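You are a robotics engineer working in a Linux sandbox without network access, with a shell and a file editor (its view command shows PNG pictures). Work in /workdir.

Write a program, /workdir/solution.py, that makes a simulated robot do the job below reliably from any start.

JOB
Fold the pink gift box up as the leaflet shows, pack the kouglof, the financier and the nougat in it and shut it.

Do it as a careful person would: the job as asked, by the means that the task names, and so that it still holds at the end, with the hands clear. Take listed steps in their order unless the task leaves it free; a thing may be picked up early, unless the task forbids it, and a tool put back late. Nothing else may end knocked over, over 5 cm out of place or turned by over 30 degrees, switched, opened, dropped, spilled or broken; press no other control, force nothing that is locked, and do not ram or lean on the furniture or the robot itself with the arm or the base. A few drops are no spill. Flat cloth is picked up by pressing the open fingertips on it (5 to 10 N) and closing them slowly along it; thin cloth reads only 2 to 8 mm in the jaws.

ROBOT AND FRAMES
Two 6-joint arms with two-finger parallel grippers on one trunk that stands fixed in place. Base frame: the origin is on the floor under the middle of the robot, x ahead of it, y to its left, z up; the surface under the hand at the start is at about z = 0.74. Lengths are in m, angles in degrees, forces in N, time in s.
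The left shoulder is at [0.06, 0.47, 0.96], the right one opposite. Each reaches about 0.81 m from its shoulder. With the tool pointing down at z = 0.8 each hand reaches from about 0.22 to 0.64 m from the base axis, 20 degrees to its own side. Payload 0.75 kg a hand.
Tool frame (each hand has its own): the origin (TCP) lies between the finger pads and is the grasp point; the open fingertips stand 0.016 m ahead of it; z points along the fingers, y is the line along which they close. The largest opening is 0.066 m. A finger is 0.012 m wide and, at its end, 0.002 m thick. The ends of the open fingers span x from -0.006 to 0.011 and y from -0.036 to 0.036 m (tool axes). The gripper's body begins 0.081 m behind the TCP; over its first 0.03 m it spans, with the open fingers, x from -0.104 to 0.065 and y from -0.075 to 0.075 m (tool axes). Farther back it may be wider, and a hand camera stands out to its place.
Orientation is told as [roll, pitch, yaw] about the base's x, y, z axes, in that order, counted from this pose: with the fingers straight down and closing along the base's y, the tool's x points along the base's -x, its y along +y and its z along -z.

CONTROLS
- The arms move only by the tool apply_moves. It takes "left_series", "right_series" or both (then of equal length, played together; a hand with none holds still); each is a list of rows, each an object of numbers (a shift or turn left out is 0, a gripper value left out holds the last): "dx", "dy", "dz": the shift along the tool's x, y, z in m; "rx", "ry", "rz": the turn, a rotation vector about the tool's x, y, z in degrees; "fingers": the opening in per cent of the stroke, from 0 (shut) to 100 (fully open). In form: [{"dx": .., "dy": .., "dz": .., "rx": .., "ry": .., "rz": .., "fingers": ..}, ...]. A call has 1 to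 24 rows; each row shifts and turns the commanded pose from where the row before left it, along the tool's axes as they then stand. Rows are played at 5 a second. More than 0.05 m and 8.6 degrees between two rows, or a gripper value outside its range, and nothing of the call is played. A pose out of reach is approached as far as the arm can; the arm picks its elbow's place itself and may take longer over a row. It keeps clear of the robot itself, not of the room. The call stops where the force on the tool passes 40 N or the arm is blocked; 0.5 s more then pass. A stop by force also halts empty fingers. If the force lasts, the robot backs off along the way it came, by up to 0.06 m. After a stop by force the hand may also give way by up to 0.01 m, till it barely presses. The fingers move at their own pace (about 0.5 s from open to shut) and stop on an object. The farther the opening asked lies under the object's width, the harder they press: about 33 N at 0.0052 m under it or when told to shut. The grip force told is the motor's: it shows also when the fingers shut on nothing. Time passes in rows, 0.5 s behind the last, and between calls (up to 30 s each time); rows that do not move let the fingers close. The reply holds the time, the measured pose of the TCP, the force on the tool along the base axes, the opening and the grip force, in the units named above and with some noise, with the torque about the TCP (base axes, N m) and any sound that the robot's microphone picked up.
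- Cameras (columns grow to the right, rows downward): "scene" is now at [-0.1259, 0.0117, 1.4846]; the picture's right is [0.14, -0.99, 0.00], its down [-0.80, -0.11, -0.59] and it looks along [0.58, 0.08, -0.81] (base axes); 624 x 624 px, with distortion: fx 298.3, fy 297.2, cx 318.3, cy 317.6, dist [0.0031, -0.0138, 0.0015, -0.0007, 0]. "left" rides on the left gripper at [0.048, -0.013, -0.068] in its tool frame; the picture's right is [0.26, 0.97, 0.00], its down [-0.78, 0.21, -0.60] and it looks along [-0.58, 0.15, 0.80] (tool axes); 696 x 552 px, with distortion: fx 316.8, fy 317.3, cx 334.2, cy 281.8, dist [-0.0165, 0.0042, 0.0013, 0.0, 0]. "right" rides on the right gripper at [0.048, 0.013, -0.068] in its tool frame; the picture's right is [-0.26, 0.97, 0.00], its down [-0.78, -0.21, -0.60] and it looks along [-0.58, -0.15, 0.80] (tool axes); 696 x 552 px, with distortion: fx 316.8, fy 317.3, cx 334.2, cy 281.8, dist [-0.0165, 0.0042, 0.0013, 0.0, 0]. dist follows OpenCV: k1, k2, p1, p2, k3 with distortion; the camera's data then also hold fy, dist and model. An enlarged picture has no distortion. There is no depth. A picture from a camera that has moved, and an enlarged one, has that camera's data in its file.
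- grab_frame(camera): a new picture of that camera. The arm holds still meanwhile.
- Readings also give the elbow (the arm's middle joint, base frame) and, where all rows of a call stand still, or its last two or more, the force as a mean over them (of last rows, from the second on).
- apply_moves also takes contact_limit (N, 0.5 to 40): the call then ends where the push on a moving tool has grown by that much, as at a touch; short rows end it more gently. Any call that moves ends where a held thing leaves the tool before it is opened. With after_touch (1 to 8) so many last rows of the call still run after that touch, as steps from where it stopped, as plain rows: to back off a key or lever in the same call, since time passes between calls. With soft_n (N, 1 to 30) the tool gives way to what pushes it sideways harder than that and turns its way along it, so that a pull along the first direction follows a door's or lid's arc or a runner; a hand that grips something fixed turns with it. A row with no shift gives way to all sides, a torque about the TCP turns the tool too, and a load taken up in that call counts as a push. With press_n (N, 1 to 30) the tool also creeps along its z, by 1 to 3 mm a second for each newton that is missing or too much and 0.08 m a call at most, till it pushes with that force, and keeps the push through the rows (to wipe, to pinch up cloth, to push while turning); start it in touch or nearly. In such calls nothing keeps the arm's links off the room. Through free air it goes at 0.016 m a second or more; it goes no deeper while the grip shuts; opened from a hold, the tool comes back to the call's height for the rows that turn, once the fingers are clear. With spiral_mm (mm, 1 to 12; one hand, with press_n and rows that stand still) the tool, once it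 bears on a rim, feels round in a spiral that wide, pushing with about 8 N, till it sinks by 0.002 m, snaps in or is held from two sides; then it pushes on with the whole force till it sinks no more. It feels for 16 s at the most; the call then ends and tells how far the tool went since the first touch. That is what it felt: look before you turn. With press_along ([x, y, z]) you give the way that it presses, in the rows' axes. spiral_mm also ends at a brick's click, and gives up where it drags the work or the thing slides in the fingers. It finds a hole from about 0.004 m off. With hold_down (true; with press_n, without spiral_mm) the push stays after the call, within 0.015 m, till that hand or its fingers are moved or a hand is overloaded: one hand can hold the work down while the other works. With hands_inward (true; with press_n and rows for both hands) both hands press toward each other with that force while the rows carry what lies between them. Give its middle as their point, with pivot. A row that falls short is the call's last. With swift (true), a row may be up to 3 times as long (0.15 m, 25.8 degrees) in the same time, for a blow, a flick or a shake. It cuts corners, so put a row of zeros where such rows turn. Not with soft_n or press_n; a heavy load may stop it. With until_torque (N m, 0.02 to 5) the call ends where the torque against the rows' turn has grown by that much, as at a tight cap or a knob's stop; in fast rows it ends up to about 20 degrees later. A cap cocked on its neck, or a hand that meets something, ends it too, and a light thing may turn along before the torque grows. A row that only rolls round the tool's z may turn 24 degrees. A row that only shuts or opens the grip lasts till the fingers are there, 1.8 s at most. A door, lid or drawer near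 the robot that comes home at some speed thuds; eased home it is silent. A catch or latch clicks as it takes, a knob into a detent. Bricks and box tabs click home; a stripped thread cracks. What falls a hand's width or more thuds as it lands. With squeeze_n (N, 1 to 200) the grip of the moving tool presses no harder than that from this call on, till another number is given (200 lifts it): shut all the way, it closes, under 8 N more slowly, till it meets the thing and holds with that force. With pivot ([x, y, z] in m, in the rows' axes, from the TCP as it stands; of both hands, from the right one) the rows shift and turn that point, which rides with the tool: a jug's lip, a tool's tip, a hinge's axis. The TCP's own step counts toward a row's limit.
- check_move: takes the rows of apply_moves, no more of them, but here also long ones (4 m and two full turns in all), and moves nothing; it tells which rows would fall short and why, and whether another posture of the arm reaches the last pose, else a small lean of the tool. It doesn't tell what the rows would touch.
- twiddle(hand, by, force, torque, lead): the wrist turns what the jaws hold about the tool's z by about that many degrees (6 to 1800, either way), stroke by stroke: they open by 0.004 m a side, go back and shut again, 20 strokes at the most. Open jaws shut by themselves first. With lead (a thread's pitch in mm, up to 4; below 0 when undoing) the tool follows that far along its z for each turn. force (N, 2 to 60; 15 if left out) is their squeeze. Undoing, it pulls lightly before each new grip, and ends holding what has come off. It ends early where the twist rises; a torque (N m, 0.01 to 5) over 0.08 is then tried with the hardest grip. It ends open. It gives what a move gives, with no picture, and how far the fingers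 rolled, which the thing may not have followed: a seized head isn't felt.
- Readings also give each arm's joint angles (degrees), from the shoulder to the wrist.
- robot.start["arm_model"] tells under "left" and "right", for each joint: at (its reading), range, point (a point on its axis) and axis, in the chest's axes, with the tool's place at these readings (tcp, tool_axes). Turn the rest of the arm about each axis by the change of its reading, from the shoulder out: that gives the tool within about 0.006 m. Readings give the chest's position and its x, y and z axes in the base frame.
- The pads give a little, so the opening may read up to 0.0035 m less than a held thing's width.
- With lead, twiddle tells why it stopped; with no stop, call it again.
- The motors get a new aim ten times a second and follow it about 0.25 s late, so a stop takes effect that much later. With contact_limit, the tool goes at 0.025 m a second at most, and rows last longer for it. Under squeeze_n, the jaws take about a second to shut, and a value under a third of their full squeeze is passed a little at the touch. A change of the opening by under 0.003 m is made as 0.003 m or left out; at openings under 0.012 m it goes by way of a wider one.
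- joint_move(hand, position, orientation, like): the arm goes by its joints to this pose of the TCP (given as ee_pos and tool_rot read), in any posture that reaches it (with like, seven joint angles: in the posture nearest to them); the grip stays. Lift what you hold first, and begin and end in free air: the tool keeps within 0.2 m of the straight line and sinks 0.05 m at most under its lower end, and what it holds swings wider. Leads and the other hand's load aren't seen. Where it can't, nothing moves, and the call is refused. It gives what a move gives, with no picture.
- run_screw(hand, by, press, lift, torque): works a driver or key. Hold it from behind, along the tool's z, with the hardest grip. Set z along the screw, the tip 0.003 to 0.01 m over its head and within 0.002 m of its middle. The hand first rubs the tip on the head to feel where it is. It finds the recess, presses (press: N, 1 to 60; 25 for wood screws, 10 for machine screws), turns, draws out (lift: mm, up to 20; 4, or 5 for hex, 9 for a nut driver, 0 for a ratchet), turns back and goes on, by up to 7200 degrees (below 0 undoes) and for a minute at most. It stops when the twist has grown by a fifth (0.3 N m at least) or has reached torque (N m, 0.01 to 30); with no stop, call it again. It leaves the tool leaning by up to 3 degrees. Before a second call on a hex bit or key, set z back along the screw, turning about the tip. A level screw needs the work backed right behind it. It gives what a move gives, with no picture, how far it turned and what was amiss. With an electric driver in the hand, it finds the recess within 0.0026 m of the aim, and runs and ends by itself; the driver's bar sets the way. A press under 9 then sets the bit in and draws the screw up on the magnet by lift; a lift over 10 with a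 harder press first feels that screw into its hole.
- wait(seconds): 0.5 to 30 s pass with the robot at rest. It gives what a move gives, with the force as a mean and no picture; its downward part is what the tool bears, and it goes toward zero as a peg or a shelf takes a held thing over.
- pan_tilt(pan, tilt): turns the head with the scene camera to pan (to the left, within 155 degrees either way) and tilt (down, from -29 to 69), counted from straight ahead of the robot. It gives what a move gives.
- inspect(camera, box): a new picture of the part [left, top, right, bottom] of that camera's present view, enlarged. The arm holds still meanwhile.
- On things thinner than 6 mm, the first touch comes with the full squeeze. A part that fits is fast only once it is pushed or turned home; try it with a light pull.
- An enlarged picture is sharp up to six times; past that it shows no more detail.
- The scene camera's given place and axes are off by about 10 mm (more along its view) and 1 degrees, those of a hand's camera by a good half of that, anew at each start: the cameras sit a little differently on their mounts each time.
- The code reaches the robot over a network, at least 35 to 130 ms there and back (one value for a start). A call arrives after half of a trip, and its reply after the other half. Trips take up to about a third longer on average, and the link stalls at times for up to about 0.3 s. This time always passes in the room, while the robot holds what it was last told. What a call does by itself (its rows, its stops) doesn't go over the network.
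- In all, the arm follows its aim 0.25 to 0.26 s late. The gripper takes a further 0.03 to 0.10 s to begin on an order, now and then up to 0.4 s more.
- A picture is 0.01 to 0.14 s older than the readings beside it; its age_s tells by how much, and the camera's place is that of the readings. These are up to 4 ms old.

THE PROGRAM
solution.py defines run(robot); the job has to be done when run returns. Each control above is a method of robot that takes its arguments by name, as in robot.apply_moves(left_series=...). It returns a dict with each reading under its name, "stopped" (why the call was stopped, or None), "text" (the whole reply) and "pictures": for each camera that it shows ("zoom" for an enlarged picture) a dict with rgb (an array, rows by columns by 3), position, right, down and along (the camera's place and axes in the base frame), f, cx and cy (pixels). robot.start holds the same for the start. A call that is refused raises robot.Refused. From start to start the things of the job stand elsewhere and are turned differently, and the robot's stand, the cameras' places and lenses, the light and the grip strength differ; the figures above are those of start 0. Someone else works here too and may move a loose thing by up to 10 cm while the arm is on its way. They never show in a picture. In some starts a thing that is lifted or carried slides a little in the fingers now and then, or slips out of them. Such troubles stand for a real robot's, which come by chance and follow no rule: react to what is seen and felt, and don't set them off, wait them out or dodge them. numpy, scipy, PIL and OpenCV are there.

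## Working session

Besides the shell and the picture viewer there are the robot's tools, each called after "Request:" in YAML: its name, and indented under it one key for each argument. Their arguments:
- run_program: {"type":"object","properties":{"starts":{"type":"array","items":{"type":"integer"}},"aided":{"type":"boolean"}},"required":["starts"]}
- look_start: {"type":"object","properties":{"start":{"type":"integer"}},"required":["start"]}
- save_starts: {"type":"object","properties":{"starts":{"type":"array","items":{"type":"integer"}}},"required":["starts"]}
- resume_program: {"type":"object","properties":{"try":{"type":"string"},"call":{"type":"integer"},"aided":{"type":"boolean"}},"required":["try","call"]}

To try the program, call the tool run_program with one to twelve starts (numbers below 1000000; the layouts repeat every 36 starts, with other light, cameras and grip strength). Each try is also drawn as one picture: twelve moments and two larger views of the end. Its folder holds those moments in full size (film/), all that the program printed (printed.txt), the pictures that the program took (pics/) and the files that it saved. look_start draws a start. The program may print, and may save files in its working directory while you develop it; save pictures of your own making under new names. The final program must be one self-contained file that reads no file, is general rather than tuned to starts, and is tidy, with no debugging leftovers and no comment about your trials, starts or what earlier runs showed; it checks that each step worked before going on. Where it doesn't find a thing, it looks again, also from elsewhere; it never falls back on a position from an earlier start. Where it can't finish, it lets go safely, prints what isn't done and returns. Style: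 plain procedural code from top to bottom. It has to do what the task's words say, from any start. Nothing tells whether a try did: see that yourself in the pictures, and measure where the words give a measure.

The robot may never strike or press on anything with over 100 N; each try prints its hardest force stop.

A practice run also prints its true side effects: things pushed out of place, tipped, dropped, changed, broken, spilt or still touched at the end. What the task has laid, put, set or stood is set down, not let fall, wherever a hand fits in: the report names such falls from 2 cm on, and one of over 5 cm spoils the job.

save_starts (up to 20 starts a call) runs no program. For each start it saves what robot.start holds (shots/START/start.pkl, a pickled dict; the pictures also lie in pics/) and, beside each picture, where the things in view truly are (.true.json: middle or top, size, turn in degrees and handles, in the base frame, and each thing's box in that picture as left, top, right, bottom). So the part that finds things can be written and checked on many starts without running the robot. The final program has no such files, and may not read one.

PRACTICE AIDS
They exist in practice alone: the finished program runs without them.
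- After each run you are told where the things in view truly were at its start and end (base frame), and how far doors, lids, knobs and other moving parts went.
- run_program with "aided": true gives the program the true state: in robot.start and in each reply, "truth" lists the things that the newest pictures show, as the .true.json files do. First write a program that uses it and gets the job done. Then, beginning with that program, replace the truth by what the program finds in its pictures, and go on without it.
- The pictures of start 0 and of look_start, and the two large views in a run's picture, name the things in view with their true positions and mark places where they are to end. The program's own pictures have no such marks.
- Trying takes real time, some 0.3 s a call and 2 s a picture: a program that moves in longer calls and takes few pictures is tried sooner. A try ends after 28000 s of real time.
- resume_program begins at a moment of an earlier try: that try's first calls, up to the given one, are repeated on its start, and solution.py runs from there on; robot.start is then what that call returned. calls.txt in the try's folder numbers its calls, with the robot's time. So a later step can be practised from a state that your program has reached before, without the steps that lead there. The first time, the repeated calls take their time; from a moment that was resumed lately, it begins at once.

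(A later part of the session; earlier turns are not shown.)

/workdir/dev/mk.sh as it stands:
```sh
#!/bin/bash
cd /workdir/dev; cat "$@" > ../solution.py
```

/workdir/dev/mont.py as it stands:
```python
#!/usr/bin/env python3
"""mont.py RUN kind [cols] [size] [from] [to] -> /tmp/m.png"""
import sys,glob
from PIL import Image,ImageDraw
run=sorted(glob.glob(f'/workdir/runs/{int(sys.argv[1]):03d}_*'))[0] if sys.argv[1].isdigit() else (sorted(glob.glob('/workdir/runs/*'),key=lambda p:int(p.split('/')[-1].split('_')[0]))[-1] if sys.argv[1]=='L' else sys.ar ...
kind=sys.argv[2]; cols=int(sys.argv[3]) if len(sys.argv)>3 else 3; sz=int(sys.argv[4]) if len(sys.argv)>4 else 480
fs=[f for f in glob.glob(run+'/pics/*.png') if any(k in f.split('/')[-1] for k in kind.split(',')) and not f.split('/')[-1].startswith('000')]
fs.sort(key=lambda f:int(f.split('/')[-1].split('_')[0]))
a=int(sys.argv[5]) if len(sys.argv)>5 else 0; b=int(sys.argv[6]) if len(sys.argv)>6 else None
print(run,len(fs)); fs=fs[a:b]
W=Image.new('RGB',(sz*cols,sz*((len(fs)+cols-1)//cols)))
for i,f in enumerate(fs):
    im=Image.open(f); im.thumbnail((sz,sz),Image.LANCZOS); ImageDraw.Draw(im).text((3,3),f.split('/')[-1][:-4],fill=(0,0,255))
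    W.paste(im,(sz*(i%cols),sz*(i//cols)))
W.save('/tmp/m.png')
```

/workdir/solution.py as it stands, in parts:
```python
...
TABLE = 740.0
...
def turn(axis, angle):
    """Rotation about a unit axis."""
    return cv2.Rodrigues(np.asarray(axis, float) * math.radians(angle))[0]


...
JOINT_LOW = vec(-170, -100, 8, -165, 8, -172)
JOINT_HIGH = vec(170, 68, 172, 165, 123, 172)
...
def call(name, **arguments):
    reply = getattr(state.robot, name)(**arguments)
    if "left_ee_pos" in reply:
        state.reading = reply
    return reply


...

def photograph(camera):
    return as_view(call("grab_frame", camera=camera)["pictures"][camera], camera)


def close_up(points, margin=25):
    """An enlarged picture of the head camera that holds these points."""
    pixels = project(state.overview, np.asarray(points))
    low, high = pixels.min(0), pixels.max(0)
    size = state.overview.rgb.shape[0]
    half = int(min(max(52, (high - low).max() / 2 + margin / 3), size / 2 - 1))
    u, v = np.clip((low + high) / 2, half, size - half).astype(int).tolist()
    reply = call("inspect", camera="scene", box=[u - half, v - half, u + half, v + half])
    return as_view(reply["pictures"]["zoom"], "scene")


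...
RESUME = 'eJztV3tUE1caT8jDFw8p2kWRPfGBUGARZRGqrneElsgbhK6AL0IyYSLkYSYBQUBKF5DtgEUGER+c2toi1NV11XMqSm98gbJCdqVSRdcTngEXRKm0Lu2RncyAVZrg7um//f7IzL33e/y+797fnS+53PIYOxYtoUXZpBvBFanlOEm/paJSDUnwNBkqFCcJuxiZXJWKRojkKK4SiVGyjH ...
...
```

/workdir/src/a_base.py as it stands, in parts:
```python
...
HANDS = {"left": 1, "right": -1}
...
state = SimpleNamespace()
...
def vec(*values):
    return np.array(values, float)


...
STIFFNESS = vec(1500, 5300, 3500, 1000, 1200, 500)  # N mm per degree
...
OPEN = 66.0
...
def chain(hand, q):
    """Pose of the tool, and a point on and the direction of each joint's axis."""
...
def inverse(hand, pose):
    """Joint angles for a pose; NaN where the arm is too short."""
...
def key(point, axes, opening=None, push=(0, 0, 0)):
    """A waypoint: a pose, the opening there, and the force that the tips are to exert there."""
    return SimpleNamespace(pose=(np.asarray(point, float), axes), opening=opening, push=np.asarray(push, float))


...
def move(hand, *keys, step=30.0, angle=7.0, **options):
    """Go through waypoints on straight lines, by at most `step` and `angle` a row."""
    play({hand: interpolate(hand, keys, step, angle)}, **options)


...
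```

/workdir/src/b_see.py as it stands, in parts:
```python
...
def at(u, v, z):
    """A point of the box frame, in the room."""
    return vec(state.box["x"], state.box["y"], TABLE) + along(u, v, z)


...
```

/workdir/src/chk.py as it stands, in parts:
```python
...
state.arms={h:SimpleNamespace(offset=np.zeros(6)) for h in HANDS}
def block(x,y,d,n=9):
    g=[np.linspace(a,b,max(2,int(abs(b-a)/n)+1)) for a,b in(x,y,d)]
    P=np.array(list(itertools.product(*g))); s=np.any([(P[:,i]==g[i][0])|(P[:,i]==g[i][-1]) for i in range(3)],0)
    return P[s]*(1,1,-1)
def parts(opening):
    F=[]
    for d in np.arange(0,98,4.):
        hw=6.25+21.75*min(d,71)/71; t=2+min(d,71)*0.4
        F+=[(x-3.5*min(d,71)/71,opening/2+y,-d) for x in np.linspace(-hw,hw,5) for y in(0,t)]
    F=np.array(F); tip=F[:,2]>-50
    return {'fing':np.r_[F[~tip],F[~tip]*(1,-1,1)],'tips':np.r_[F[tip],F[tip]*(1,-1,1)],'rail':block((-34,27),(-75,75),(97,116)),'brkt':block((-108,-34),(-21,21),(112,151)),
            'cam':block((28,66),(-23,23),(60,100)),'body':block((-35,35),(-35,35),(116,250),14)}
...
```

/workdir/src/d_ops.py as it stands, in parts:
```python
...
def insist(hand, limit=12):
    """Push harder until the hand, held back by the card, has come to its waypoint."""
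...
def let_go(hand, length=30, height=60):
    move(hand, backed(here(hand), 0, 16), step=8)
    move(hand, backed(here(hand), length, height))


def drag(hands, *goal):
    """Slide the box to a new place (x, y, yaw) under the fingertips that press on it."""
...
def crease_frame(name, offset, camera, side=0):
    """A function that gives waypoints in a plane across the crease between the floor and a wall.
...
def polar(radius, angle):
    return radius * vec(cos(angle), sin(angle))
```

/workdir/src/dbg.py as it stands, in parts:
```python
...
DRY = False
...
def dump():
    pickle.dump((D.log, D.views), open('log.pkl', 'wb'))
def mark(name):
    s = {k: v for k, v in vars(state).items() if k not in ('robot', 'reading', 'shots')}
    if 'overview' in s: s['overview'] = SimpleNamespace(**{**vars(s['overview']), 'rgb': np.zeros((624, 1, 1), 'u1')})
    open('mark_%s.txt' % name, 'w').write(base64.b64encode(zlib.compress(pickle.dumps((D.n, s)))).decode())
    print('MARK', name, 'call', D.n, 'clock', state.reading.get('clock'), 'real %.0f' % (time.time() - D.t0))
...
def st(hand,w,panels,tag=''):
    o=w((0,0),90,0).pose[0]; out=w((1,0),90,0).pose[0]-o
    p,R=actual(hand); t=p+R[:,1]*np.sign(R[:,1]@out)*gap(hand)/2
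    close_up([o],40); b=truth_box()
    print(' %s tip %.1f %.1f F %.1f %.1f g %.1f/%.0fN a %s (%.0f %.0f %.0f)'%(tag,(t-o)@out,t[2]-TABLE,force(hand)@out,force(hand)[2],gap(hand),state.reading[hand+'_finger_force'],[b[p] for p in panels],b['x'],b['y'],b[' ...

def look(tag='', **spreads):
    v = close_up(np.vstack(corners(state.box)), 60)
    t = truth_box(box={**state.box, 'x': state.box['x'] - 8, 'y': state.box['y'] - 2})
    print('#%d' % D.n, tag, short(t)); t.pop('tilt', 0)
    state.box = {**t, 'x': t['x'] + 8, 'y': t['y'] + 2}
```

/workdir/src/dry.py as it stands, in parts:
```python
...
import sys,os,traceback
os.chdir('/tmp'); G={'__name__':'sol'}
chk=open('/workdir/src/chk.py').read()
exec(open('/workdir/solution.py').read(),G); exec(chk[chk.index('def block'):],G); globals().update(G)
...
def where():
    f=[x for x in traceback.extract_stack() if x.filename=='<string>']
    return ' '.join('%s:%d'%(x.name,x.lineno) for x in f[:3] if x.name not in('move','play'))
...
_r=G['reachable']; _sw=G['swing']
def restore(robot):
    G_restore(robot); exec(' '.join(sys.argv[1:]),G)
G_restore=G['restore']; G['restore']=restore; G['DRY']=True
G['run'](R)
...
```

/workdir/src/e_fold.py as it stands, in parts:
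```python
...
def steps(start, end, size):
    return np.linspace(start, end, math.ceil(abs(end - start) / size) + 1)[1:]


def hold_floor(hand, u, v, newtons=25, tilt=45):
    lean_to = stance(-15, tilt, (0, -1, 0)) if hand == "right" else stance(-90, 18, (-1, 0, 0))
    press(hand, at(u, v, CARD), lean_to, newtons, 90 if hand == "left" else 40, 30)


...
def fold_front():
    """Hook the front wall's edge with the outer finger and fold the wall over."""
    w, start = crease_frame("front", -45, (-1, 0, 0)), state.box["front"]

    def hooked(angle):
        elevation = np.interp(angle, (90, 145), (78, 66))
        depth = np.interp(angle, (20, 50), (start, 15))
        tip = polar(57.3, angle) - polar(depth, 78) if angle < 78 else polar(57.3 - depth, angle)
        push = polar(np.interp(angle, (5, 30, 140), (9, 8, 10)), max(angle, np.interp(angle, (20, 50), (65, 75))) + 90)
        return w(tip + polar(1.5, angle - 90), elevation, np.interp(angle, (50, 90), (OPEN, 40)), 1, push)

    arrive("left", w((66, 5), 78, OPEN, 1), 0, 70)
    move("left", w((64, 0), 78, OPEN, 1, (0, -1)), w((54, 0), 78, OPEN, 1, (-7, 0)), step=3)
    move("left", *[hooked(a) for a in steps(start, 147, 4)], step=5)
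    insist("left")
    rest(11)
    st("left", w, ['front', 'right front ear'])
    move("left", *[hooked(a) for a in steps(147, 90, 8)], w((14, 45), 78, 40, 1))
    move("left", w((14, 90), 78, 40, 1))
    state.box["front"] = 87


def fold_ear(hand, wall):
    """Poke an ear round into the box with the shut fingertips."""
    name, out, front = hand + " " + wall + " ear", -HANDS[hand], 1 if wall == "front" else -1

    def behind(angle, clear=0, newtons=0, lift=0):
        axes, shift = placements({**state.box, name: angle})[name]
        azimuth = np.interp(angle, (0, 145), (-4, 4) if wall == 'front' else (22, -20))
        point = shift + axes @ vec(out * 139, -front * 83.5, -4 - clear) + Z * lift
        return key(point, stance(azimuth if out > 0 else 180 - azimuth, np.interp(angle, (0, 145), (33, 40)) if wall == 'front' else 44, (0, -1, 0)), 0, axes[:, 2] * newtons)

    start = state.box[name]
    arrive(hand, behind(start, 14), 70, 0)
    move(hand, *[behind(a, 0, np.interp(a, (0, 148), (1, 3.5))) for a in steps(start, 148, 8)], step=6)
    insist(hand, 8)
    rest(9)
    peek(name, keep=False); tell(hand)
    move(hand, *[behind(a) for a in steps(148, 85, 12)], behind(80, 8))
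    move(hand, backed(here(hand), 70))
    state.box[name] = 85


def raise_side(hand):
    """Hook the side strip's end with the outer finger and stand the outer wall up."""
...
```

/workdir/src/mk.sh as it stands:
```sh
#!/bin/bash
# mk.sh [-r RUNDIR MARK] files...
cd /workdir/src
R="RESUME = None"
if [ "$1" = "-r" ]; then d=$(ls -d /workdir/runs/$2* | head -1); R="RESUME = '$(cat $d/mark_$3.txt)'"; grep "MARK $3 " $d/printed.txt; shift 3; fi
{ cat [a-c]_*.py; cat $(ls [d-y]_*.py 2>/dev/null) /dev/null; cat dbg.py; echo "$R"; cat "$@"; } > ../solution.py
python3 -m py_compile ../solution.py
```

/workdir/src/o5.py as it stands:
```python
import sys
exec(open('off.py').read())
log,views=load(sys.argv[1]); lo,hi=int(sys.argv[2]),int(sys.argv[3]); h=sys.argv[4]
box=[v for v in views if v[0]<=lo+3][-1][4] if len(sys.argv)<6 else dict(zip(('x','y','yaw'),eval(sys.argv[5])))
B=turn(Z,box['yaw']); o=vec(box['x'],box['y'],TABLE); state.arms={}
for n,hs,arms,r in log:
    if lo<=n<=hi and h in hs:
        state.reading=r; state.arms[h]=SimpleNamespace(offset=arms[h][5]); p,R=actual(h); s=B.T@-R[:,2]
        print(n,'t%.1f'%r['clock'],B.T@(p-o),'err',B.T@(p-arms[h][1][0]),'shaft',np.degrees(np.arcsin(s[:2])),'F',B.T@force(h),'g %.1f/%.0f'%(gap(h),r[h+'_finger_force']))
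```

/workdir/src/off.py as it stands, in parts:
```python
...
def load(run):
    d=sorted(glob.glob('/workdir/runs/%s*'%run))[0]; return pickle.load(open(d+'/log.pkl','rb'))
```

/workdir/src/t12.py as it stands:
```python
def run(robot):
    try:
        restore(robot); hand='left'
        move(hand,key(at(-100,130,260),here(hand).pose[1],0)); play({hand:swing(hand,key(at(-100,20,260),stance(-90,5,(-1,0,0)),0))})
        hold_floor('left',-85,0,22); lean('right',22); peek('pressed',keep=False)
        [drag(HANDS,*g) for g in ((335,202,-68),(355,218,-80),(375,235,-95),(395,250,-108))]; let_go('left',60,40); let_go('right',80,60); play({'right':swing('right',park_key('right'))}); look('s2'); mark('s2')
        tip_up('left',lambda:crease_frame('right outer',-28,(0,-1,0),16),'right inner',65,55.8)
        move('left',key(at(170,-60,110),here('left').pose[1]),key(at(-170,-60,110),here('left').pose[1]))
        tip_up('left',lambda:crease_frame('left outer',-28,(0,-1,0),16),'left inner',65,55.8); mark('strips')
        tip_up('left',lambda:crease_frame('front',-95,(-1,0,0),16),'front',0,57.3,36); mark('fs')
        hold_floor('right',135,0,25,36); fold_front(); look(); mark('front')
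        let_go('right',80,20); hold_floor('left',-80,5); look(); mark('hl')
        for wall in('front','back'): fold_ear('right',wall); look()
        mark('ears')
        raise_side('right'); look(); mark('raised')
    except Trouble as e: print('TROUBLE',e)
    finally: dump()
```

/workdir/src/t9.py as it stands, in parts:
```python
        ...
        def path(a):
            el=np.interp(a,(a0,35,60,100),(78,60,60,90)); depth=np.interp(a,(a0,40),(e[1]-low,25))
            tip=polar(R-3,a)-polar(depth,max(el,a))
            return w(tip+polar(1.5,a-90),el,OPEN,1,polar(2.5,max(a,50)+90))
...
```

Request:
resume_program:
  try: "048_start8"
  call: 137
  aided: true

```text
start 8: the program ran to its end; ended at 244 s after 15 calls; force stops 1, the hardest at 40 N; side effects: wj parcel is still touched; picture: runs/050_start8/film.png
truly, at the start (base frame, m): pink gift box middle [0.377, 0.146, 0.741], turned -91.0 degrees; kouglof middle [0.586, -0.151, 0.755], turned 110.0 degrees; pink gift box inside top [0.381, 0.146, 0.743], turned -91.0 degrees; financier middle [0.51, -0.178, 0.753], turned 110.0 degrees; nougat middle [0.435, -0.205, 0.754], turned 110.0 degrees; pink gift box front wall middle [0.297, 0.148, 0.741], turned to 0.0 degrees (shut 90.0, open 0.0); pink gift box right front ear middle [0.295, 0.021, 0.741], turned to -0.0 degrees (shut 90.0, open 0.0); pink gift box back wall middle [0.458, 0.145, 0.741], turned to -0.0 degrees (shut 90.0, open 0.0); pink gift box left front ear middle [0.3, 0.275, 0.741], turned to -0.0 degrees (shut 90.0, open 0.0); pink gift box right outer wall middle [0.374, 0.009, 0.741], turned to -0.0 degrees (shut 90.0, open 0.0); pink gift box right inner wall middle [0.373, -0.055, 0.741],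 turned to 0.0 degrees (shut 90.0, open 0.0); pink gift box left outer wall middle [0.38, 0.284, 0.741], turned to -0.0 degrees (shut 90.0, open 0.0); pink gift box right wall top middle [0.374, -0.023, 0.741], turned to -0.0 degrees (shut 90.0, open 0.0); pink gift box right back ear middle [0.454, 0.018, 0.741], turned to 0.0 degrees (shut 90.0, open 0.0); pink gift box left wall top middle [0.38, 0.316, 0.741], turned to -0.0 degrees (shut 90.0, open 0.0); pink gift box left back ear middle [0.458, 0.272, 0.741], turned to 0.0 degrees (shut 90.0, open 0.0)
truly, at the end (base frame, m): pink gift box middle [0.342, 0.213, 0.742], turned -76.0 degrees; kouglof middle [0.586, -0.151, 0.755], turned 110.0 degrees; pink gift box inside top [0.346, 0.214, 0.743], turned -76.0 degrees; financier middle [0.51, -0.178, 0.753], turned 110.0 degrees; nougat middle [0.435, -0.205, 0.754], turned 110.0 degrees; pink gift box right outer wall middle [0.375, 0.08, 0.742], turned to 0.1 degrees (shut 90.0, open 0.0); pink gift box left outer wall middle [0.309, 0.347, 0.742], turned to 0.2 degrees (shut 90.0, open 0.0); pink gift box left back ear middle [0.373, 0.351, 0.767], turned to -21.1 degrees (shut 90.0, open 0.0); pink gift box right front ear middle [0.296, 0.071, 0.742], turned to 0.0 degrees (shut 90.0, open 0.0); pink gift box right wall top middle [0.383, 0.048, 0.742], turned to 0.4 degrees (shut 90.0, open 0.0); pink gift box left wall top middle [0.301, 0.378, 0.742], turned to -0.0 degrees (shut 90.0, open 0.0); pink gift box right back ear middle [0.434, 0.107, 0.768], turned to -21.1 degrees (shut 90.0, open 0.0); pink gift box back wall middle [0.396, 0.227, 0.77], turned to 81.5 degrees (shut 90.0, open 0.0); pink gift box left front ear middle [0.235, 0.318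, 0.742], turned to 0.0 degrees (shut 90.0, open 0.0); pink gift box right inner wall middle [0.391, 0.018, 0.742], turned to -0.0 degrees (shut 90.0, open 0.0); pink gift box left inner wall middle [0.293, 0.409, 0.742], turned to -0.0 degrees (shut 90.0, open 0.0)
truly, parts that move: pink gift box front wall turns from 90 (shut) to 0 (open) degrees: 0 at the start, 0 to 0.1 on the way, 0.1 at the end; pink gift box right front ear turns from 90 (shut) to 0 (open) degrees: -0 at the start, -0 to -0 on the way, 0 at the end; pink gift box back wall turns from 90 (shut) to 0 (open) degrees: -0 at the start, -0 to 86.3 on the way, 81.5 at the end; pink gift box left front ear turns from 90 (shut) to 0 (open) degrees: -0 at the start, -0 to -0 on the way, 0 at the end; pink gift box right outer wall turns from 90 (shut) to 0 (open) degrees: -0 at the start, -0 to 0.1 on the way, 0.1 at the end; pink gift box right inner wall turns from 90 (shut) to 0 (open) degrees: 0 at the start, 0 to 0 on the way, -0 at the end; pink gift box left outer wall turns from 90 (shut) to 0 (open) degrees: -0 at the start, -0 to 0.2 on the way, 0.2 at the end; pink gift box right wall top turns from 90 (shut) to 0 (open) degrees: -0 at the start, -0 to 0.4 on the way, 0.4 at the end
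#149 pressed (315 193 -63.0) back 86, lid -24, flap 14, lbe -21, rbe -21
#151  (327 200 -67.0) back 84, lid -24, flap 14, lbe -21, rbe -21
TROUBLE a move was stopped: stopped in row 9 (left hand): the force on the tool passed its limit at 40 N (the readings are from after the stop); the commanded pose is now the measured one
```

```bash
cd /workdir/src; cat off.py; cat > remark.py <<'E'
# remark.py RUN CALL BASEMARKFILE : makes mark_cCALL.txt in the run's folder from its log
import sys,glob,pickle,zlib,base64,os
exec(open('/workdir/src/a_base.py').read())
d=glob.glob('/workdir/runs/%s_*'%sys.argv[1])[0]; n=int(sys.argv[2])
src=sorted(glob.glob(d+'/mark_*.txt'),key=os.path.getmtime)
src=[s for s in src if not os.path.basename(s)[5:].lstrip('c')[:-4].isdigit()]
txt=open(src[0]).read() if src else open(d+'/resume.txt').read()
_,s=pickle.loads(zlib.decompress(base64.b64decode(txt)))
log,views=pickle.load(open(d+'/log.pkl','rb'))
e=[l for l in log if l[0]<=n][-1]
for h,(command,aim,push,way,sag,offset,opening) in e[2].items():
    a=s['arms'][h]; a.command,a.aim,a.push,a.way,a.sag,a.offset,a.opening=command,aim,push,way,sag,offset,opening
    a.joints=inverse(h,aim); _,pv,ln=chain(h,a.joints); a.give=np.cross(ln,aim[0]-pv)@push/STIFFNESS
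v=[v for v in views if v[0]<=n]
if v: s['box']=v[-1][4]
open(d+'/mark_c%d.txt'%n,'w').write(base64.b64encode(zlib.compress(pickle.dumps((n,s)))).decode())
E
python3 - <<'E'
s=open('dbg.py').read()
s=s.replace("def restore(robot):\n","def restore(robot):\n    DRY or open('resume.txt','w').write(RESUME)\n")
open('dbg.py','w').write(s)
s=open('mk.sh').read()
s=s.replace('if [ "$1" = "-r" ]; then','if [ "$1" = "-r" ]; then case $3 in c[0-9]*) python3 remark.py $2 ${3#c};; esac;').replace('grep "MARK $3 " $d/printed.txt;','grep "MARK $3 " $d/printed.txt || true;')
open('mk.sh','w').write(s)
s=open('t12.py').read()
a=s.index("        move(hand,key(at(-100,130"); b=s.index("        move('left',key(at(170,-60")
s=s[:a]+"        look()\n"+s[b:]
open('t12.py','w').write(s)
E
cat t12.py; ./mk.sh -r 049 c182 t12.py; BOX=1 python3 dry.py
```

```text
import sys,glob
src=open('/workdir/solution.py').read(); exec(src)
def load(run):
    d=sorted(glob.glob('/workdir/runs/%s*'%run))[0]; return pickle.load(open(d+'/log.pkl','rb'))
def run(robot):
    try:
        restore(robot); hand='left'
        look()
        move('left',key(at(170,-60,110),here('left').pose[1]),key(at(-170,-60,110),here('left').pose[1]))
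        tip_up('left',lambda:crease_frame('left outer',-28,(0,-1,0),16),'left inner',65,55.8); mark('strips')
        tip_up('left',lambda:crease_frame('front',-95,(-1,0,0),16),'front',0,57.3,36); mark('fs')
        hold_floor('right',135,0,25,36); fold_front(); look(); mark('front')
        let_go('right',80,20); hold_floor('left',-80,5); look(); mark('hl')
        for wall in('front','back'): fold_ear('right',wall); look()
        mark('ears')
        raise_side('right'); look(); mark('raised')
    except Trouble as e: print('TROUBLE',e)
    finally: dump()

run:991 tip_up:825 scoop:809 l: rail-back 6; rail-lid 6; rail-left wing 6;
run:992 fold_front:873 l: tips-front 3;
run:992 fold_front:874 l: tips-front -1;
run:993 hold_floor:839 press:685 l: fing-front 7;
run:994 fold_ear:894 arrive:677 r: tips-right front ear 6;
run:994 fold_ear:895 r: tips-right front ear -1; fing-right front ear 8;
run:994 fold_ear:894 arrive:677 r: joint 1 [46. 67. 43. 45. 49. 32.] [446.  98. 767.]; fing-right wing 6; tips-right back ear 5;
run:994 fold_ear:895 r: joint 2 [46. 66. 45. 46. 48. 31.] [441.  98. 768.]; fing-right wing 6; tips-right back ear -1;
run:996 raise_side:909 r: tips-right inner -0;
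run:996 raise_side:913 r: tips-right inner -1;
```

Request:
resume_program:
  try: "049_start8"
  call: 182
  aided: true

```text
start 8: the program ran to its end; ended at 514 s after 149 calls; force stops 0; side effects: wj parcel is still touched; picture: runs/051_start8/film.png
truly, at the start (base frame, m): pink gift box middle [0.377, 0.146, 0.741], turned -91.0 degrees; kouglof middle [0.586, -0.151, 0.755], turned 110.0 degrees; pink gift box inside top [0.381, 0.146, 0.743], turned -91.0 degrees; financier middle [0.51, -0.178, 0.753], turned 110.0 degrees; nougat middle [0.435, -0.205, 0.754], turned 110.0 degrees; pink gift box front wall middle [0.297, 0.148, 0.741], turned to 0.0 degrees (shut 90.0, open 0.0); pink gift box right front ear middle [0.295, 0.021, 0.741], turned to -0.0 degrees (shut 90.0, open 0.0); pink gift box back wall middle [0.458, 0.145, 0.741], turned to -0.0 degrees (shut 90.0, open 0.0); pink gift box left front ear middle [0.3, 0.275, 0.741], turned to -0.0 degrees (shut 90.0, open 0.0); pink gift box right outer wall middle [0.374, 0.009, 0.741], turned to -0.0 degrees (shut 90.0, open 0.0); pink gift box right inner wall middle [0.373, -0.055, 0.741], turned to 0.0 degrees (shut 90.0, open 0.0); pink gift box left outer wall middle [0.38, 0.284, 0.741], turned to -0.0 degrees (shut 90.0, open 0.0); pink gift box right wall top middle [0.374, -0.023, 0.741], turned to -0.0 degrees (shut 90.0, open 0.0); pink gift box right back ear middle [0.454, 0.018, 0.741], turned to 0.0 degrees (shut 90.0, open 0.0); pink gift box left wall top middle [0.38, 0.316, 0.741], turned to -0.0 degrees (shut 90.0, open 0.0); pink gift box left back ear middle [0.458, 0.272, 0.741], turned to 0.0 degrees (shut 90.0, open 0.0)
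truly, at the end (base frame, m): pink gift box middle [0.478, 0.215, 0.741], turned -119.0 degrees; kouglof middle [0.586, -0.151, 0.755], turned 110.0 degrees; pink gift box inside top [0.481, 0.213, 0.743], turned -119.0 degrees; financier middle [0.51, -0.178, 0.753], turned 110.0 degrees; nougat middle [0.435, -0.205, 0.754], turned 110.0 degrees; pink gift box left outer wall middle [0.545, 0.335, 0.742], turned to 0.1 degrees (shut 90.0, open 0.0); pink gift box left back ear middle [0.598, 0.292, 0.766], turned to -21.0 degrees (shut 90.0, open 0.0); pink gift box left front ear middle [0.473, 0.363, 0.754], turned to 0.0 degrees (shut 90.0, open 0.0); pink gift box right inner wall middle [0.389, 0.055, 0.786], turned to 43.7 degrees (shut 90.0, open 0.0); pink gift box back wall middle [0.53, 0.186, 0.769], turned to 73.3 degrees (shut 90.0, open 0.0); pink gift box left wall top middle [0.561, 0.363, 0.742], turned to -0.2 degrees (shut 90.0, open 0.0); pink gift box front wall middle [0.41, 0.253, 0.754], turned to 26.1 degrees (shut 90.0, open 0.0); pink gift box right wall top middle [0.397, 0.069, 0.76], turned to -0.1 degrees (shut 90.0, open 0.0); pink gift box left inner wall middle [0.575, 0.389, 0.751], turned to 19.6 degrees (shut 90.0, open 0.0); pink gift box left lid wing middle [0.624, 0.269, 0.835], turned to 0.0 degrees (shut 90.0, open 0.0); pink gift box right outer wall middle [0.412, 0.096, 0.75], turned to 17.9 degrees (shut 90.0, open 0.0)
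truly, parts that move: pink gift box front wall turns from 90 (shut) to 0 (open) degrees: 0 at the start, 0 to 63.5 on the way, 26.1 at the end; pink gift box right front ear turns from 90 (shut) to 0 (open) degrees: -0 at the start, -1.8 to 47.3 on the way, 21.5 at the end; pink gift box back wall turns from 90 (shut) to 0 (open) degrees: -0 at the start, -0 to 86.3 on the way, 73.3 at the end; pink gift box left front ear turns from 90 (shut) to 0 (open) degrees: -0 at the start, -0 to 0.1 on the way, 0 at the end; pink gift box right outer wall turns from 90 (shut) to 0 (open) degrees: -0 at the start, -0.1 to 45 on the way, 17.9 at the end; pink gift box right inner wall turns from 90 (shut) to 0 (open) degrees: 0 at the start, 0 to 95.4 on the way, 43.7 at the end; pink gift box left outer wall turns from 90 (shut) to 0 (open) degrees: -0 at the start, -0.1 to 0.4 on the way, 0.1 at the end; pink gift box right wall top turns from 90 (shut) to 0 (open) degrees: -0 at the start, -0.4 to 14.8 on the way, -0.1 at the end
#183  (394 248 -107.0) back 78, lid -24, flap 14, lbe -21, rbe -21, ri 20
    scoop e0 90.5 d -0.8 94:48/0,10 94:48/0,10
#205  (393 243 -106.0) back 78, lid -24, flap 14, lbe -21, rbe -21, ri 20
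    scoop e0 88.5 d -0.4 94:52/12,13 126:51/10,30 130:51/10,27
#232  (399 232 -106.0) back 78, lid -24, flap 14, lbe -21, li 20, rbe -21, ri 20
MARK strips call 232 clock 351.4 real 158
    scoop e0 88.0 d -1.5 94:63/15,25 122:56/15,26 126:56/14,25
#256  (418 232 -101.0) front 18, back 77, lid -25, flap 14, lbe -21, li 20, rbe -21, ri 20
MARK fs call 256 clock 385.4 real 204
  tip -29.6 19.1 F 3.5 4.0 g 41.2/1N a [37.4, -1.5] (469 208 -120)
#274  (469 208 -120.0) front 32, back 83, lid -25, flap 14, lbe -21, li 20, rbe -21, ri 20
MARK front call 274 clock 426.0 real 264
#283  (469 208 -120.0) front 32, back 83, lid -25, flap 14, lbe -21, li 20, rbe -21, ri 20
MARK hl call 283 clock 437.0 real 276
#292 right front ear (478 215 -119.0) front 32, back 82, lid -25, flap 14, lbe -21, li 20, rfe 16, rbe -21, ri 20
     r tip [ 69.6 -38.7  36.6] err [-5.8 31.7  4.8] F [4.4 1.  1. ] gap 0.0 20.1N
#295  (478 215 -119.0) front 32, back 82, lid -25, flap 14, lbe -21, li 20, rfe 16, rbe -21, ri 20
#304 right back ear (478 215 -119.0) front 32, back 73, lid -25, flap 14, lbe -21, li 20, rfe 16, rbe 160, ri 20
     r tip [80.8 44.8 37.3] err [ 1.2 11.2  1. ] F [ 4.9 -1.   2.1] gap 0.0 21.1N
#307  (478 215 -119.0) front 32, back 73, lid -25, flap 14, lbe -21, li 20, rfe 16, rbe 95, ri 20
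MARK ears call 307 clock 487.4 real 368
  tip 99.8 17.1 F -2.6 -1.4 g 65.9/0N a [4.0, 4.1, 27.5, 16.1, 95.1, 31.6, 73.3] (478 215 -119)
  tip 89.1 30.9 F 0.8 -2.1 g 65.9/0N a [8.5, 6.8, 32.5, 16.1, 95.1, 31.6, 73.3] (478 215 -119)
  tip 67.4 55.0 F 9.9 2.0 g 65.9/0N a [20.5, 13.1, 43.9, 23.3, 95.1, 30.3, 73.3] (478 215 -119)
  tip 46.8 64.3 F 8.9 1.0 g 60.8/1N a [29.7, 14.8, 62.2, 32.6, 95.1, 28.5, 73.3] (478 215 -119)
  tip 28.0 70.9 F 9.4 1.1 g 52.4/1N a [39.2, 14.8, 73.6, 41.7, 95.1, 26.7, 73.3] (478 215 -119)
  tip 9.7 75.7 F 9.2 1.6 g 44.9/1N a [45.0, 13.2, 83.8, 47.3, 95.1, 26.1, 73.3] (478 215 -119)
  tip -2.9 75.5 F 9.0 0.9 g 44.8/0N a [42.4, 12.0, 95.4, 44.7, 95.1, 26.1, 73.3] (478 215 -119)
#331  (478 215 -119.0) front 26, back 73, lid -25, flap 14, lbe -21, li 20, rfe 16, rbe 95, ro 18, ri 44
MARK raised call 331 clock 514.0 real 416
```

```bash
cd /workdir/src; python3 o5.py 051 256 275 right | cut -c1-170;  python3 o5.py 051 256 275 left | cut -c1-170; python3 ../dev/mont.py 51 zoom 3 440 3 12
```

```text
257 t389.9 [153.   23.8  71.4] err [ 0.6 -2.2 -2.7] shaft [34.9 -5.2] F [ 3.2 -1.3  0.9] g 0.0/20
258 t391.3 [130.2  30.7  11. ] err [ 0.9  0.6 -0.8] shaft [35.  -5.6] F [ 5.2 -1.1  1.8] g 0.0/21
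259 t392.4 [128.4  31.   11.2] err [-0.8  1.  -0.5] shaft [35.8 -6. ] F [-3.2  1.6 -1.1] g 0.0/20
260 t393.4 [129.7  29.3  10.3] err [ 0.4 -0.7 -1.5] shaft [35.3 -5.9] F [-1.4  0.5 -1.7] g 0.0/20
261 t394.4 [128.6  28.4  12. ] err [-0.6 -1.7  0.2] shaft [35.1 -5.6] F [ 1.6 -0.6 -1.4] g 0.0/20
262 t396.0 [134.6  28.6   2.8] err [ 5.4 -1.4 -1. ] shaft [34.1 -5.5] F [-2.9  2.  21.7] g 0.0/20
275 t427.8 [132.1  30.8  13.2] err [ 2.9  0.7 -6.6] shaft [34.4 -5.9] F [ 0.3 -0.  -2. ] g 0.0/20
263 t397.4 [-43.9 -68.4  84.6] err [-1.3  2.1  1.2] shaft [  1.4 -12.5] F [ 0.5  3.8 -0.6] g 65.9/0
264 t398.8 [-42.8 -67.5  16.2] err [-0.1  3.1  2.8] shaft [  1.1 -12.7] F [-0.1  0.8  0.7] g 65.9/0
265 t399.8 [-42.1 -71.4  12.3] err [ 0.5 -0.8 -1.1] shaft [  0.9 -11.9] F [-0.1 -0.1  1.2] g 65.9/0
266 t400.8 [-42.1 -69.9  13.8] err [0.5 0.6 0.4] shaft [  1.  -11.9] F [-0.3 -0.1 -2.3] g 65.9/0
267 t402.6 [-43.6 -52.2  10.8] err [0.1 6.4 2.4] shaft [  0.8 -12.8] F [-2.  -6.9  2.3] g 65.9/0
268 t408.1 [-51.8   2.2  48.2] err [ -1.6 -13.6  14.3] shaft [  1.4 -17.1] F [-1.9 -3.3  1. ] g 41.4/2
269 t410.5 [-62.5  11.2  28.8] err [-12.3  -4.6  -5.2] shaft [  3.4 -22.3] F [-5.  -5.4  5.8] g 41.4/2
272 t425.0 [-47.8 -32.4  50. ] err [-1.7 -1.  -0.7] shaft [  1.2 -11.6] F [ 0.4  2.6 -1.9] g 40.7/0
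273 t426.0 [-46.6 -32.   94.6] err [-0.5 -0.5 -1.1] shaft [  1.  -11.6] F [-0.7 -0.9 -1.3] g 40.7/0
/workdir/runs/051_start8 20
```

View /tmp/m.png

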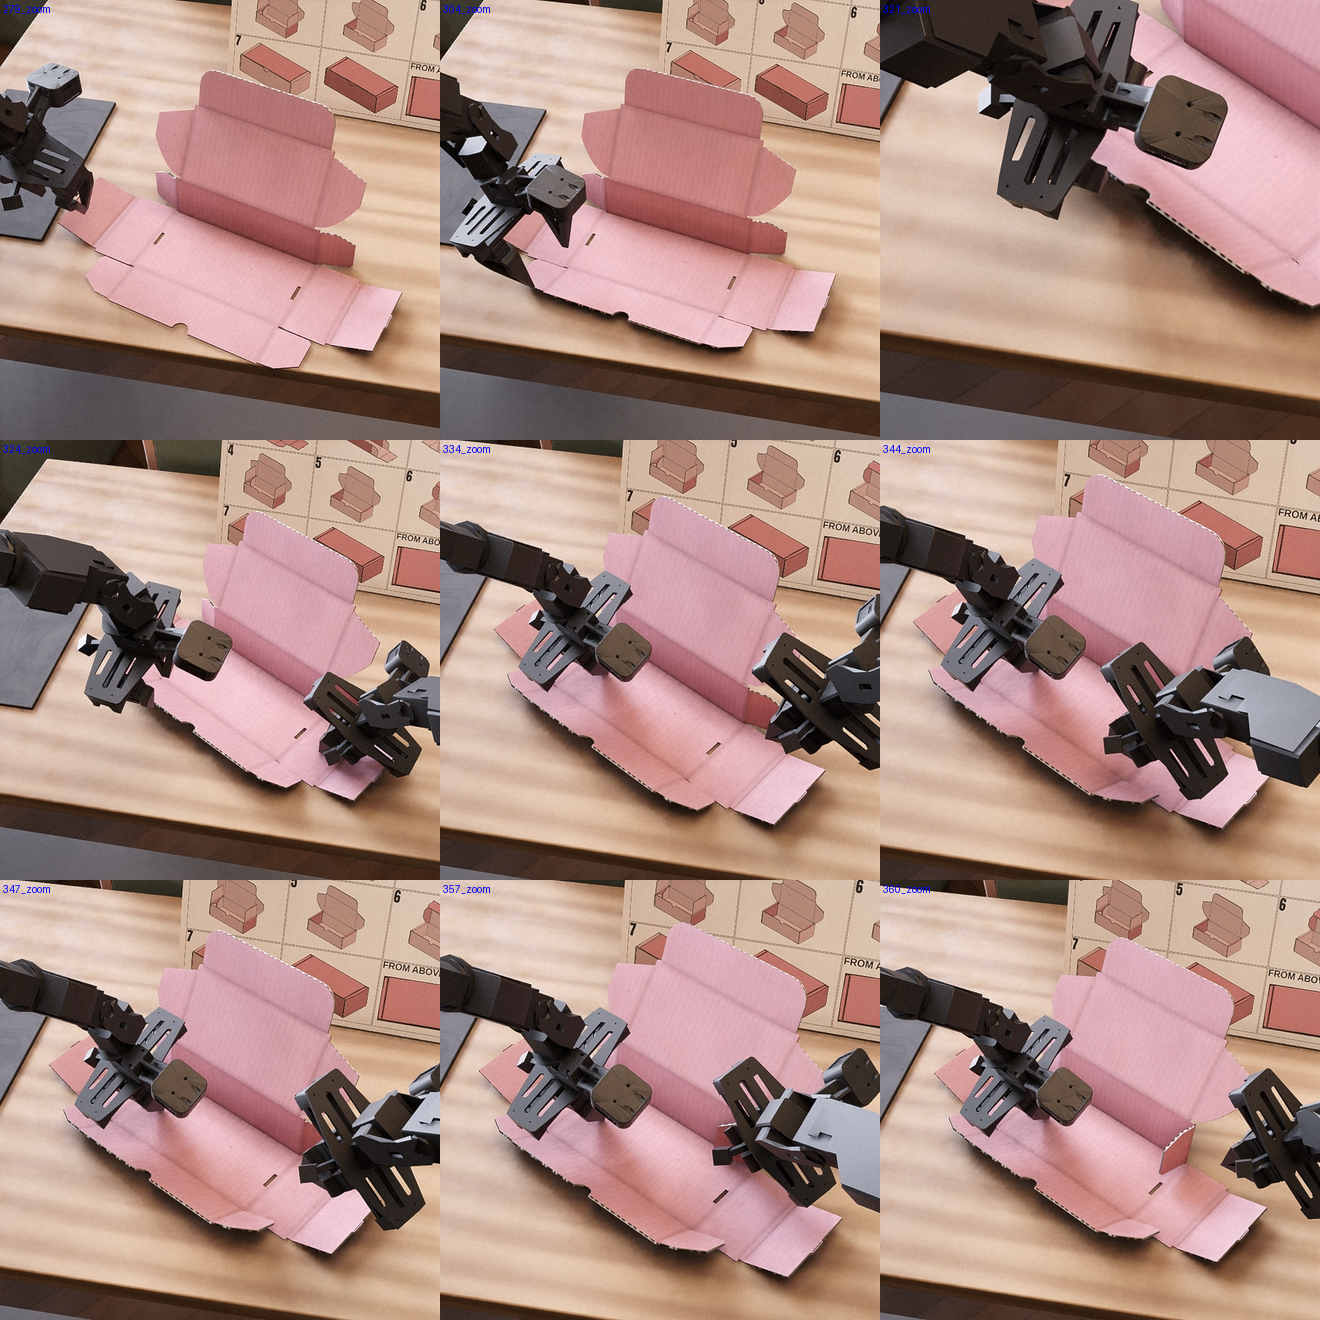

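```bash
cd /workdir/src; python3 - <<'E'
s=open('e_fold.py').read()
s=s.replace('''crease_frame("front", -45, (-1, 0, 0)), state.box["front"]''','''crease_frame("front", 55, (1, 0, 0), -12), state.box["front"]''')
s=s.replace('''push = polar(np.interp(angle, (5, 30, 140), (9, 8, 10)), max(angle, np.interp(angle, (20, 50), (65, 75))) + 90)''','''push = polar(np.interp(angle, (20, 45, 90, 147), (3, 4, 6, 9)), max(angle, 55) + 90)''')
s=s.replace('''w((54, 0), 78, OPEN, 1, (-7, 0)), step=3)''','''w((52, 0), 78, OPEN, 1, (-2, 0)), step=3)''')
s=s.replace('''    move("left", *[hooked(a) for a in steps(start, 147, 4)], step=5)
''','''    for lo,hi in((start,45),(45,90),(90,147)):
        move("left", *[hooked(a) for a in steps(lo, hi, 4)], step=5); st("left", w, ['front', 'back'])
''')
s=s.replace("vec(out * 139, -front * 83.5, -4 - clear)","vec(out * 141, -front * 72, -4 - clear)")
s=s.replace('''np.interp(a, (0, 148), (1, 3.5))) for a in steps(start, 148, 8)], step=6)
    insist(hand, 8)
''','''np.interp(a, (0, 142), (1, 3))) for a in steps(start, 142, 8)], step=6)
''').replace("steps(148, 85, 12)","steps(142, 85, 12)")
open('e_fold.py','w').write(s)
s=open('t12.py').read()
a=s.index("        look()\n"); b=s.index("        hold_floor('right',135")
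s=s[:a]+s[b:]
s=s.replace("hold_floor('right',135,0,25,36)","hold_floor('right',135,5,27,42)")
open('t12.py','w').write(s)
E
./mk.sh -r 051 fs t12.py; BOX=1 python3 dry.py
```

```text
MARK fs call 256 clock 385.4 real 204

run:988 fold_front:873 l: tips-front -0;
run:988 fold_front:875 l: tips-front -1;
run:989 hold_floor:839 press:685 l: fing-front 7;
run:990 fold_ear:895 arrive:677 r: tips-right front ear 3;
run:990 fold_ear:896 r: tips-right front ear -1; joint -999 [nan nan nan nan nan nan] [481.  87. 756.]; cam-right front ear 4;
run:990 fold_ear:899 r: joint 3 [57. 65. 45. 27. 37. 51.] [388. 154. 764.]; cam-right front ear 8;
run:990 fold_ear:895 arrive:676 r: joint 2 [38. 66. 36. 44. 62. 27.] [495.  41. 805.];
run:990 fold_ear:895 arrive:677 r: joint -999 [nan nan nan nan nan nan] [488.  76. 767.]; tips-right back ear 3; rail-right wing 6;
run:990 fold_ear:896 r: tips-right back ear -1; rail-right wing 8; cam-front 6;
run:992 raise_side:909 r: tips-right inner -1;
run:992 raise_side:913 r: tips-right inner -1;
```

```bash
cd /workdir/src; python3 lay.py
```

```text
0 [ 347.  216. -121.] dish [ 365. -113.]  116 min y [230, 210, 210, 210] cake dist [544, 470, 398]
1 [319. 148. -77.] dish [ 410. -235.]  110 min y [80, 70, 60, 60] cake dist [500, 422, 345]
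2 [326. 110. -89.] dish [ 513. -229.]   97 min y [70, 60, 60, 60] cake dist [588, 513, 438]
3 [305. 180. -99.] dish [462. -85.]  -81 min y [220, 210, 210, 210] cake dist [493, 557, 624]
4 [347. 188. -55.] dish [ 404. -231.]  -92 min y [80, 80, 80, 70] cake dist [358, 419, 485]
5 [388. 157. -80.] dish [ 554. -155.]   98 min y [130, 10, 30, 120] cake dist [659, 586, 514]
6 [376. 142. -71.] dish [ 412. -244.]   97 min y [60, 60, 60, 60] cake dist [492, 418, 348]
7 [ 244.  147. -112.] dish [ 360. -209.]  107 min y [120, 110, 110, 100] cake dist [471, 398, 326]
8 [377. 146. -91.] dish [ 510. -178.]  110 min y [100, 90, 90, 80] cake dist [615, 536, 459]
9 [247. 174. -94.] dish [ 463. -121.]  -92 min y [190, 190, 190, 180] cake dist [478, 533, 594]
10 [218.  32. -80.] dish [ 420. -259.]   64 min y [90, 100, 90, 70] cake dist [466, 417, 379]
11 [318. 246. -98.] dish [ 548. -138.]   14 min y [10, 10, 10, 190] cake dist [568, 590, 622]
12 [285.  36. -77.] dish [ 515. -241.]    7 min y [130, 10, 10, 100] cake dist [488, 509, 541]
13 [455. 234. -52.] dish [502. -99.]   65 min y [260, 230, 200, 240] cake dist [615, 577, 549]
14 [346. 164. -97.] dish [ 531. -146.]   -2 min y [10, 10, 10, 190] cake dist [529, 572, 623]
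15 [313. 247. -62.] dish [439. -88.]  -84 min y [220, 210, 210, 210] cake dist [478, 538, 602]
16 [381. 310. -92.] dish [396. -99.]   70 min y [230, 250, 230, 210] cake dist [536, 501, 476]
17 [ 264.  135. -117.] dish [ 349. -213.]  116 min y [140, 120, 110, 120] cake dist [464, 387, 310]
18 [ 353.  270. -114.] dish [412. -77.]  -97 min y [240, 240, 240, 230] cake dist [486, 528, 578]
19 [ 295.  251. -100.] dish [ 398. -114.]   53 min y [250, 260, 260, 220] cake dist [505, 491, 488]
```

```bash
cd /workdir/src; cat > t12.py <<'E'
def run(robot):
    try:
        restore(robot); hand='left'
        hold_floor('left',-85,0,17); hold_floor('right',85,-20,17); drag(HANDS,350,235,-112); let_go('left',60,40); let_go('right',40,10); mark('s3')
        hold_floor('right',135,5,27,42); fold_front(); look(); mark('front')
        let_go('right',80,20); hold_floor('left',-80,5); look(); mark('hl')
        for wall in('front','back'): fold_ear('right',wall); look()
        mark('ears')
        raise_side('right'); look(); mark('raised')
    except Trouble as e: print('TROUBLE',e)
    finally: dump()
E
./mk.sh -r 051 fs t12.py; BOX=1 python3 dry.py
```

```text
MARK fs call 256 clock 385.4 real 204

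run:988 hold_floor:839 press:685 r: rail-right inner 4; cam-right front ear 4;
run:988 drag:735 l: joint 3 [ 27.  21. 134. -13.   8. -72.] [382. 314. 743.];
run:988 let_go:714 l: joint 4 [ 27.  20. 134. -11.   9. -74.] [382. 314. 748.];
run:989 fold_front:872 arrive:677 l: fing-plat 2; rail-plat 0;
run:989 fold_front:873 l: fing-plat 3; rail-plat -1; joint 4 [ 49.  16. 141.  38.   9.  78.] [252. 215. 750.]; tips-front -0;
run:989 fold_front:875 l: tips-front -1; rail-plat 5; joint -1 [ 45.  18. 133.  34.   4.  77.] [330. 184. 775.];
run:989 fold_front:879 l: joint 1 [ 45.  17. 133.  25.   6.  86.] [327. 185. 779.];
run:990 hold_floor:839 press:685 l: joint 3 [ 28.  21. 133. -13.   8. -71.] [385. 307. 743.]; fing-front 7;
run:991 fold_ear:895 arrive:677 r: fing-plat 5; cam-plat -24; tips-right front ear 3; rail-plat -16; body-plat 5;
run:991 fold_ear:896 r: tips-right front ear -1; rail-plat -11; cam-plat -20; body-plat 5; cam-right front ear 4;
run:991 fold_ear:899 r: cam-right front ear 8;
run:991 fold_ear:895 arrive:677 r: tips-right back ear 3; rail-right wing 6;
run:991 fold_ear:896 r: tips-right back ear -1; rail-right wing 8; joint 2 [65. 48. 81. 12.  7. 75.] [327. 118. 769.]; cam-front 6;
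run:991 fold_ear:899 r: joint 1 [65. 47. 83. 16.  6. 71.] [326. 110. 769.];
run:991 fold_ear:900 r: joint -1 [64. 34. 98. 24.  4. 64.] [306.  66. 819.];
run:993 raise_side:908 arrive:677 r: cam-plat 5;
run:993 raise_side:909 r: cam-plat 5; tips-right inner -1;
run:993 raise_side:913 r: tips-right inner -1;
```

```bash
cd /workdir/src; cat > fmap.py <<'E'
# feasibility map of ../solution.py's run(): keys recorded in the box frame, moved over (x,y,yaw).  usage: fmap.py xs ys yaws [statements]
import sys,os,traceback
os.chdir('/tmp'); G={'__name__':'sol'}
chk=open('/workdir/src/chk.py').read()
exec(open('/workdir/solution.py').read(),G); exec(chk[chk.index('def block'):],G); globals().update(G)
class R: start={'left_ee_pos':0,'clock':0}
REC=[]
def where():
    f=[x for x in traceback.extract_stack() if x.filename=='<string>']
    return f[1].name if f[1].name not in('move','play','swing') else 'run'
def rec(h,k):
    a=state.arms[h]; a.aim,a.push=k.pose,k.push; a.opening=a.opening if k.opening is None else k.opening
    B=turn(Z,state.box['yaw']); REC.append((where()+'.'+h[0],h,B.T@(k.pose[0]-at(0,0,0)),B.T@k.pose[1],a.opening))
nop=lambda *a,**k:None
def fmove(h,*ks,**o):
    for k in ks: rec(h,k)
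G.update(move=fmove,play=nop,swing=lambda h,k:[rec(h,k)],actual=lambda h:state.arms[h].aim,force=lambda h:-state.arms[h].push,gap=lambda h:state.arms[h].opening,
         lean=lambda h,n,drop=0:fmove(h,key(state.arms[h].aim[0]-Z*drop,state.arms[h].aim[1])),drag=nop,
         call=lambda *a,**k:{'text':'','stopped':None},**{k:nop for k in('look','mark','tell','dump','peek','st','settle','insist','close_up','photograph')})
G['level']=lambda h,w,r:(G['arrive'](h,w((r,0),86,OPEN,1)),(87,0))[1]
G_restore=G['restore']; G['DRY']=True
G['restore']=lambda r:(G_restore(r),exec(' '.join(sys.argv[4:]),G))
G['run'](R)
CL={o:np.vstack([P[::2] for n,P in parts(o).items() if n!='tips']) for o in {round(r[4]/22)*22 for r in REC}}
def score(x,y,yaw):
    B=turn(Z,yaw); worst=(99,'')
    for w,h,p,A,o in REC:
        pose=vec(x,y,TABLE)+B@p,B@A; q=inverse(h,pose)
        if np.isnan(q[0]): return -99,w+':far'
        m=np.minimum(q-JOINT_LOW,JOINT_HIGH-q); m[4]+=5; m[1]*=2
        P=pose[0]+CL[round(o/22)*22]@pose[1].T
        worst=min(worst,(m.min(),w+':q%d'%(m.argmin()+1)),(np.maximum(P[:,0]-170,P[:,2]-833).min()/2,w+':plat'))
    return worst
for yaw in eval(sys.argv[3]):
    print('yaw',yaw)
    for y in eval(sys.argv[2]):
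        print(y,*['%4.0f %-18s'%(lambda s:(s[0],s[1].replace('fold_','').replace('hold_floor','hold')[-18:]))(score(x,y,yaw)) for x in eval(sys.argv[1])])
E
python3 fmap.py "(350,375,400,425)" "(130,170,210,250)" "(-80,-92,-104,-116)"
```

```text
yaw -80
130  -19 ear.r:q2            -99 ear.r:far           -99 ear.r:far           -99 ear.r:far         
170  -99 ear.r:far           -99 ear.r:far           -99 ear.r:far           -99 ear.r:far         
210  -99 ear.r:far           -99 ear.r:far           -99 ear.r:far           -99 ear.r:far         
250  -99 ear.r:far           -99 ear.r:far           -99 ear.r:far           -99 ear.r:far         
yaw -92
130   -4 front.l:q6            3 front.l:q6            3 ear.r:q2            -15 ear.r:q2          
170   -7 front.l:q6            0 ear.r:q2            -19 ear.r:q2            -99 ear.r:far         
210   -8 front.l:q6          -99 ear.r:far           -99 ear.r:far           -99 ear.r:far         
250  -99 ear.r:far           -99 ear.r:far           -99 ear.r:far           -99 ear.r:far         
yaw -104
130  -12 hold.r:q4            -8 hold.r:q4            -2 hold.r:q4             0 let_go.r:q5       
170   -7 let_go.r:q6          -2 let_go.r:q5          -2 hold.r:q5             0 hold.r:q5         
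210   -3 ear.r:plat            0 hold.r:q5             2 hold.r:q5            -2 ear.r:q2          
250   -3 ear.r:plat            1 front.l:q5          -10 ear.r:q2            -99 ear.r:far         
yaw -116
130  -15 ear.r:plat           -7 ear.r:q6             -8 hold.r:q6            -6 hold.r:q6         
170  -15 ear.r:plat          -12 ear.r:q4             -7 hold.r:q6             1 ear.r:q5          
210  -15 ear.r:plat           -5 ear.r:plat            1 ear.r:q5              4 ear.r:q5          
250  -15 ear.r:plat           -5 ear.r:plat            5 ear.r:plat           -1 ear.r:q2          
```

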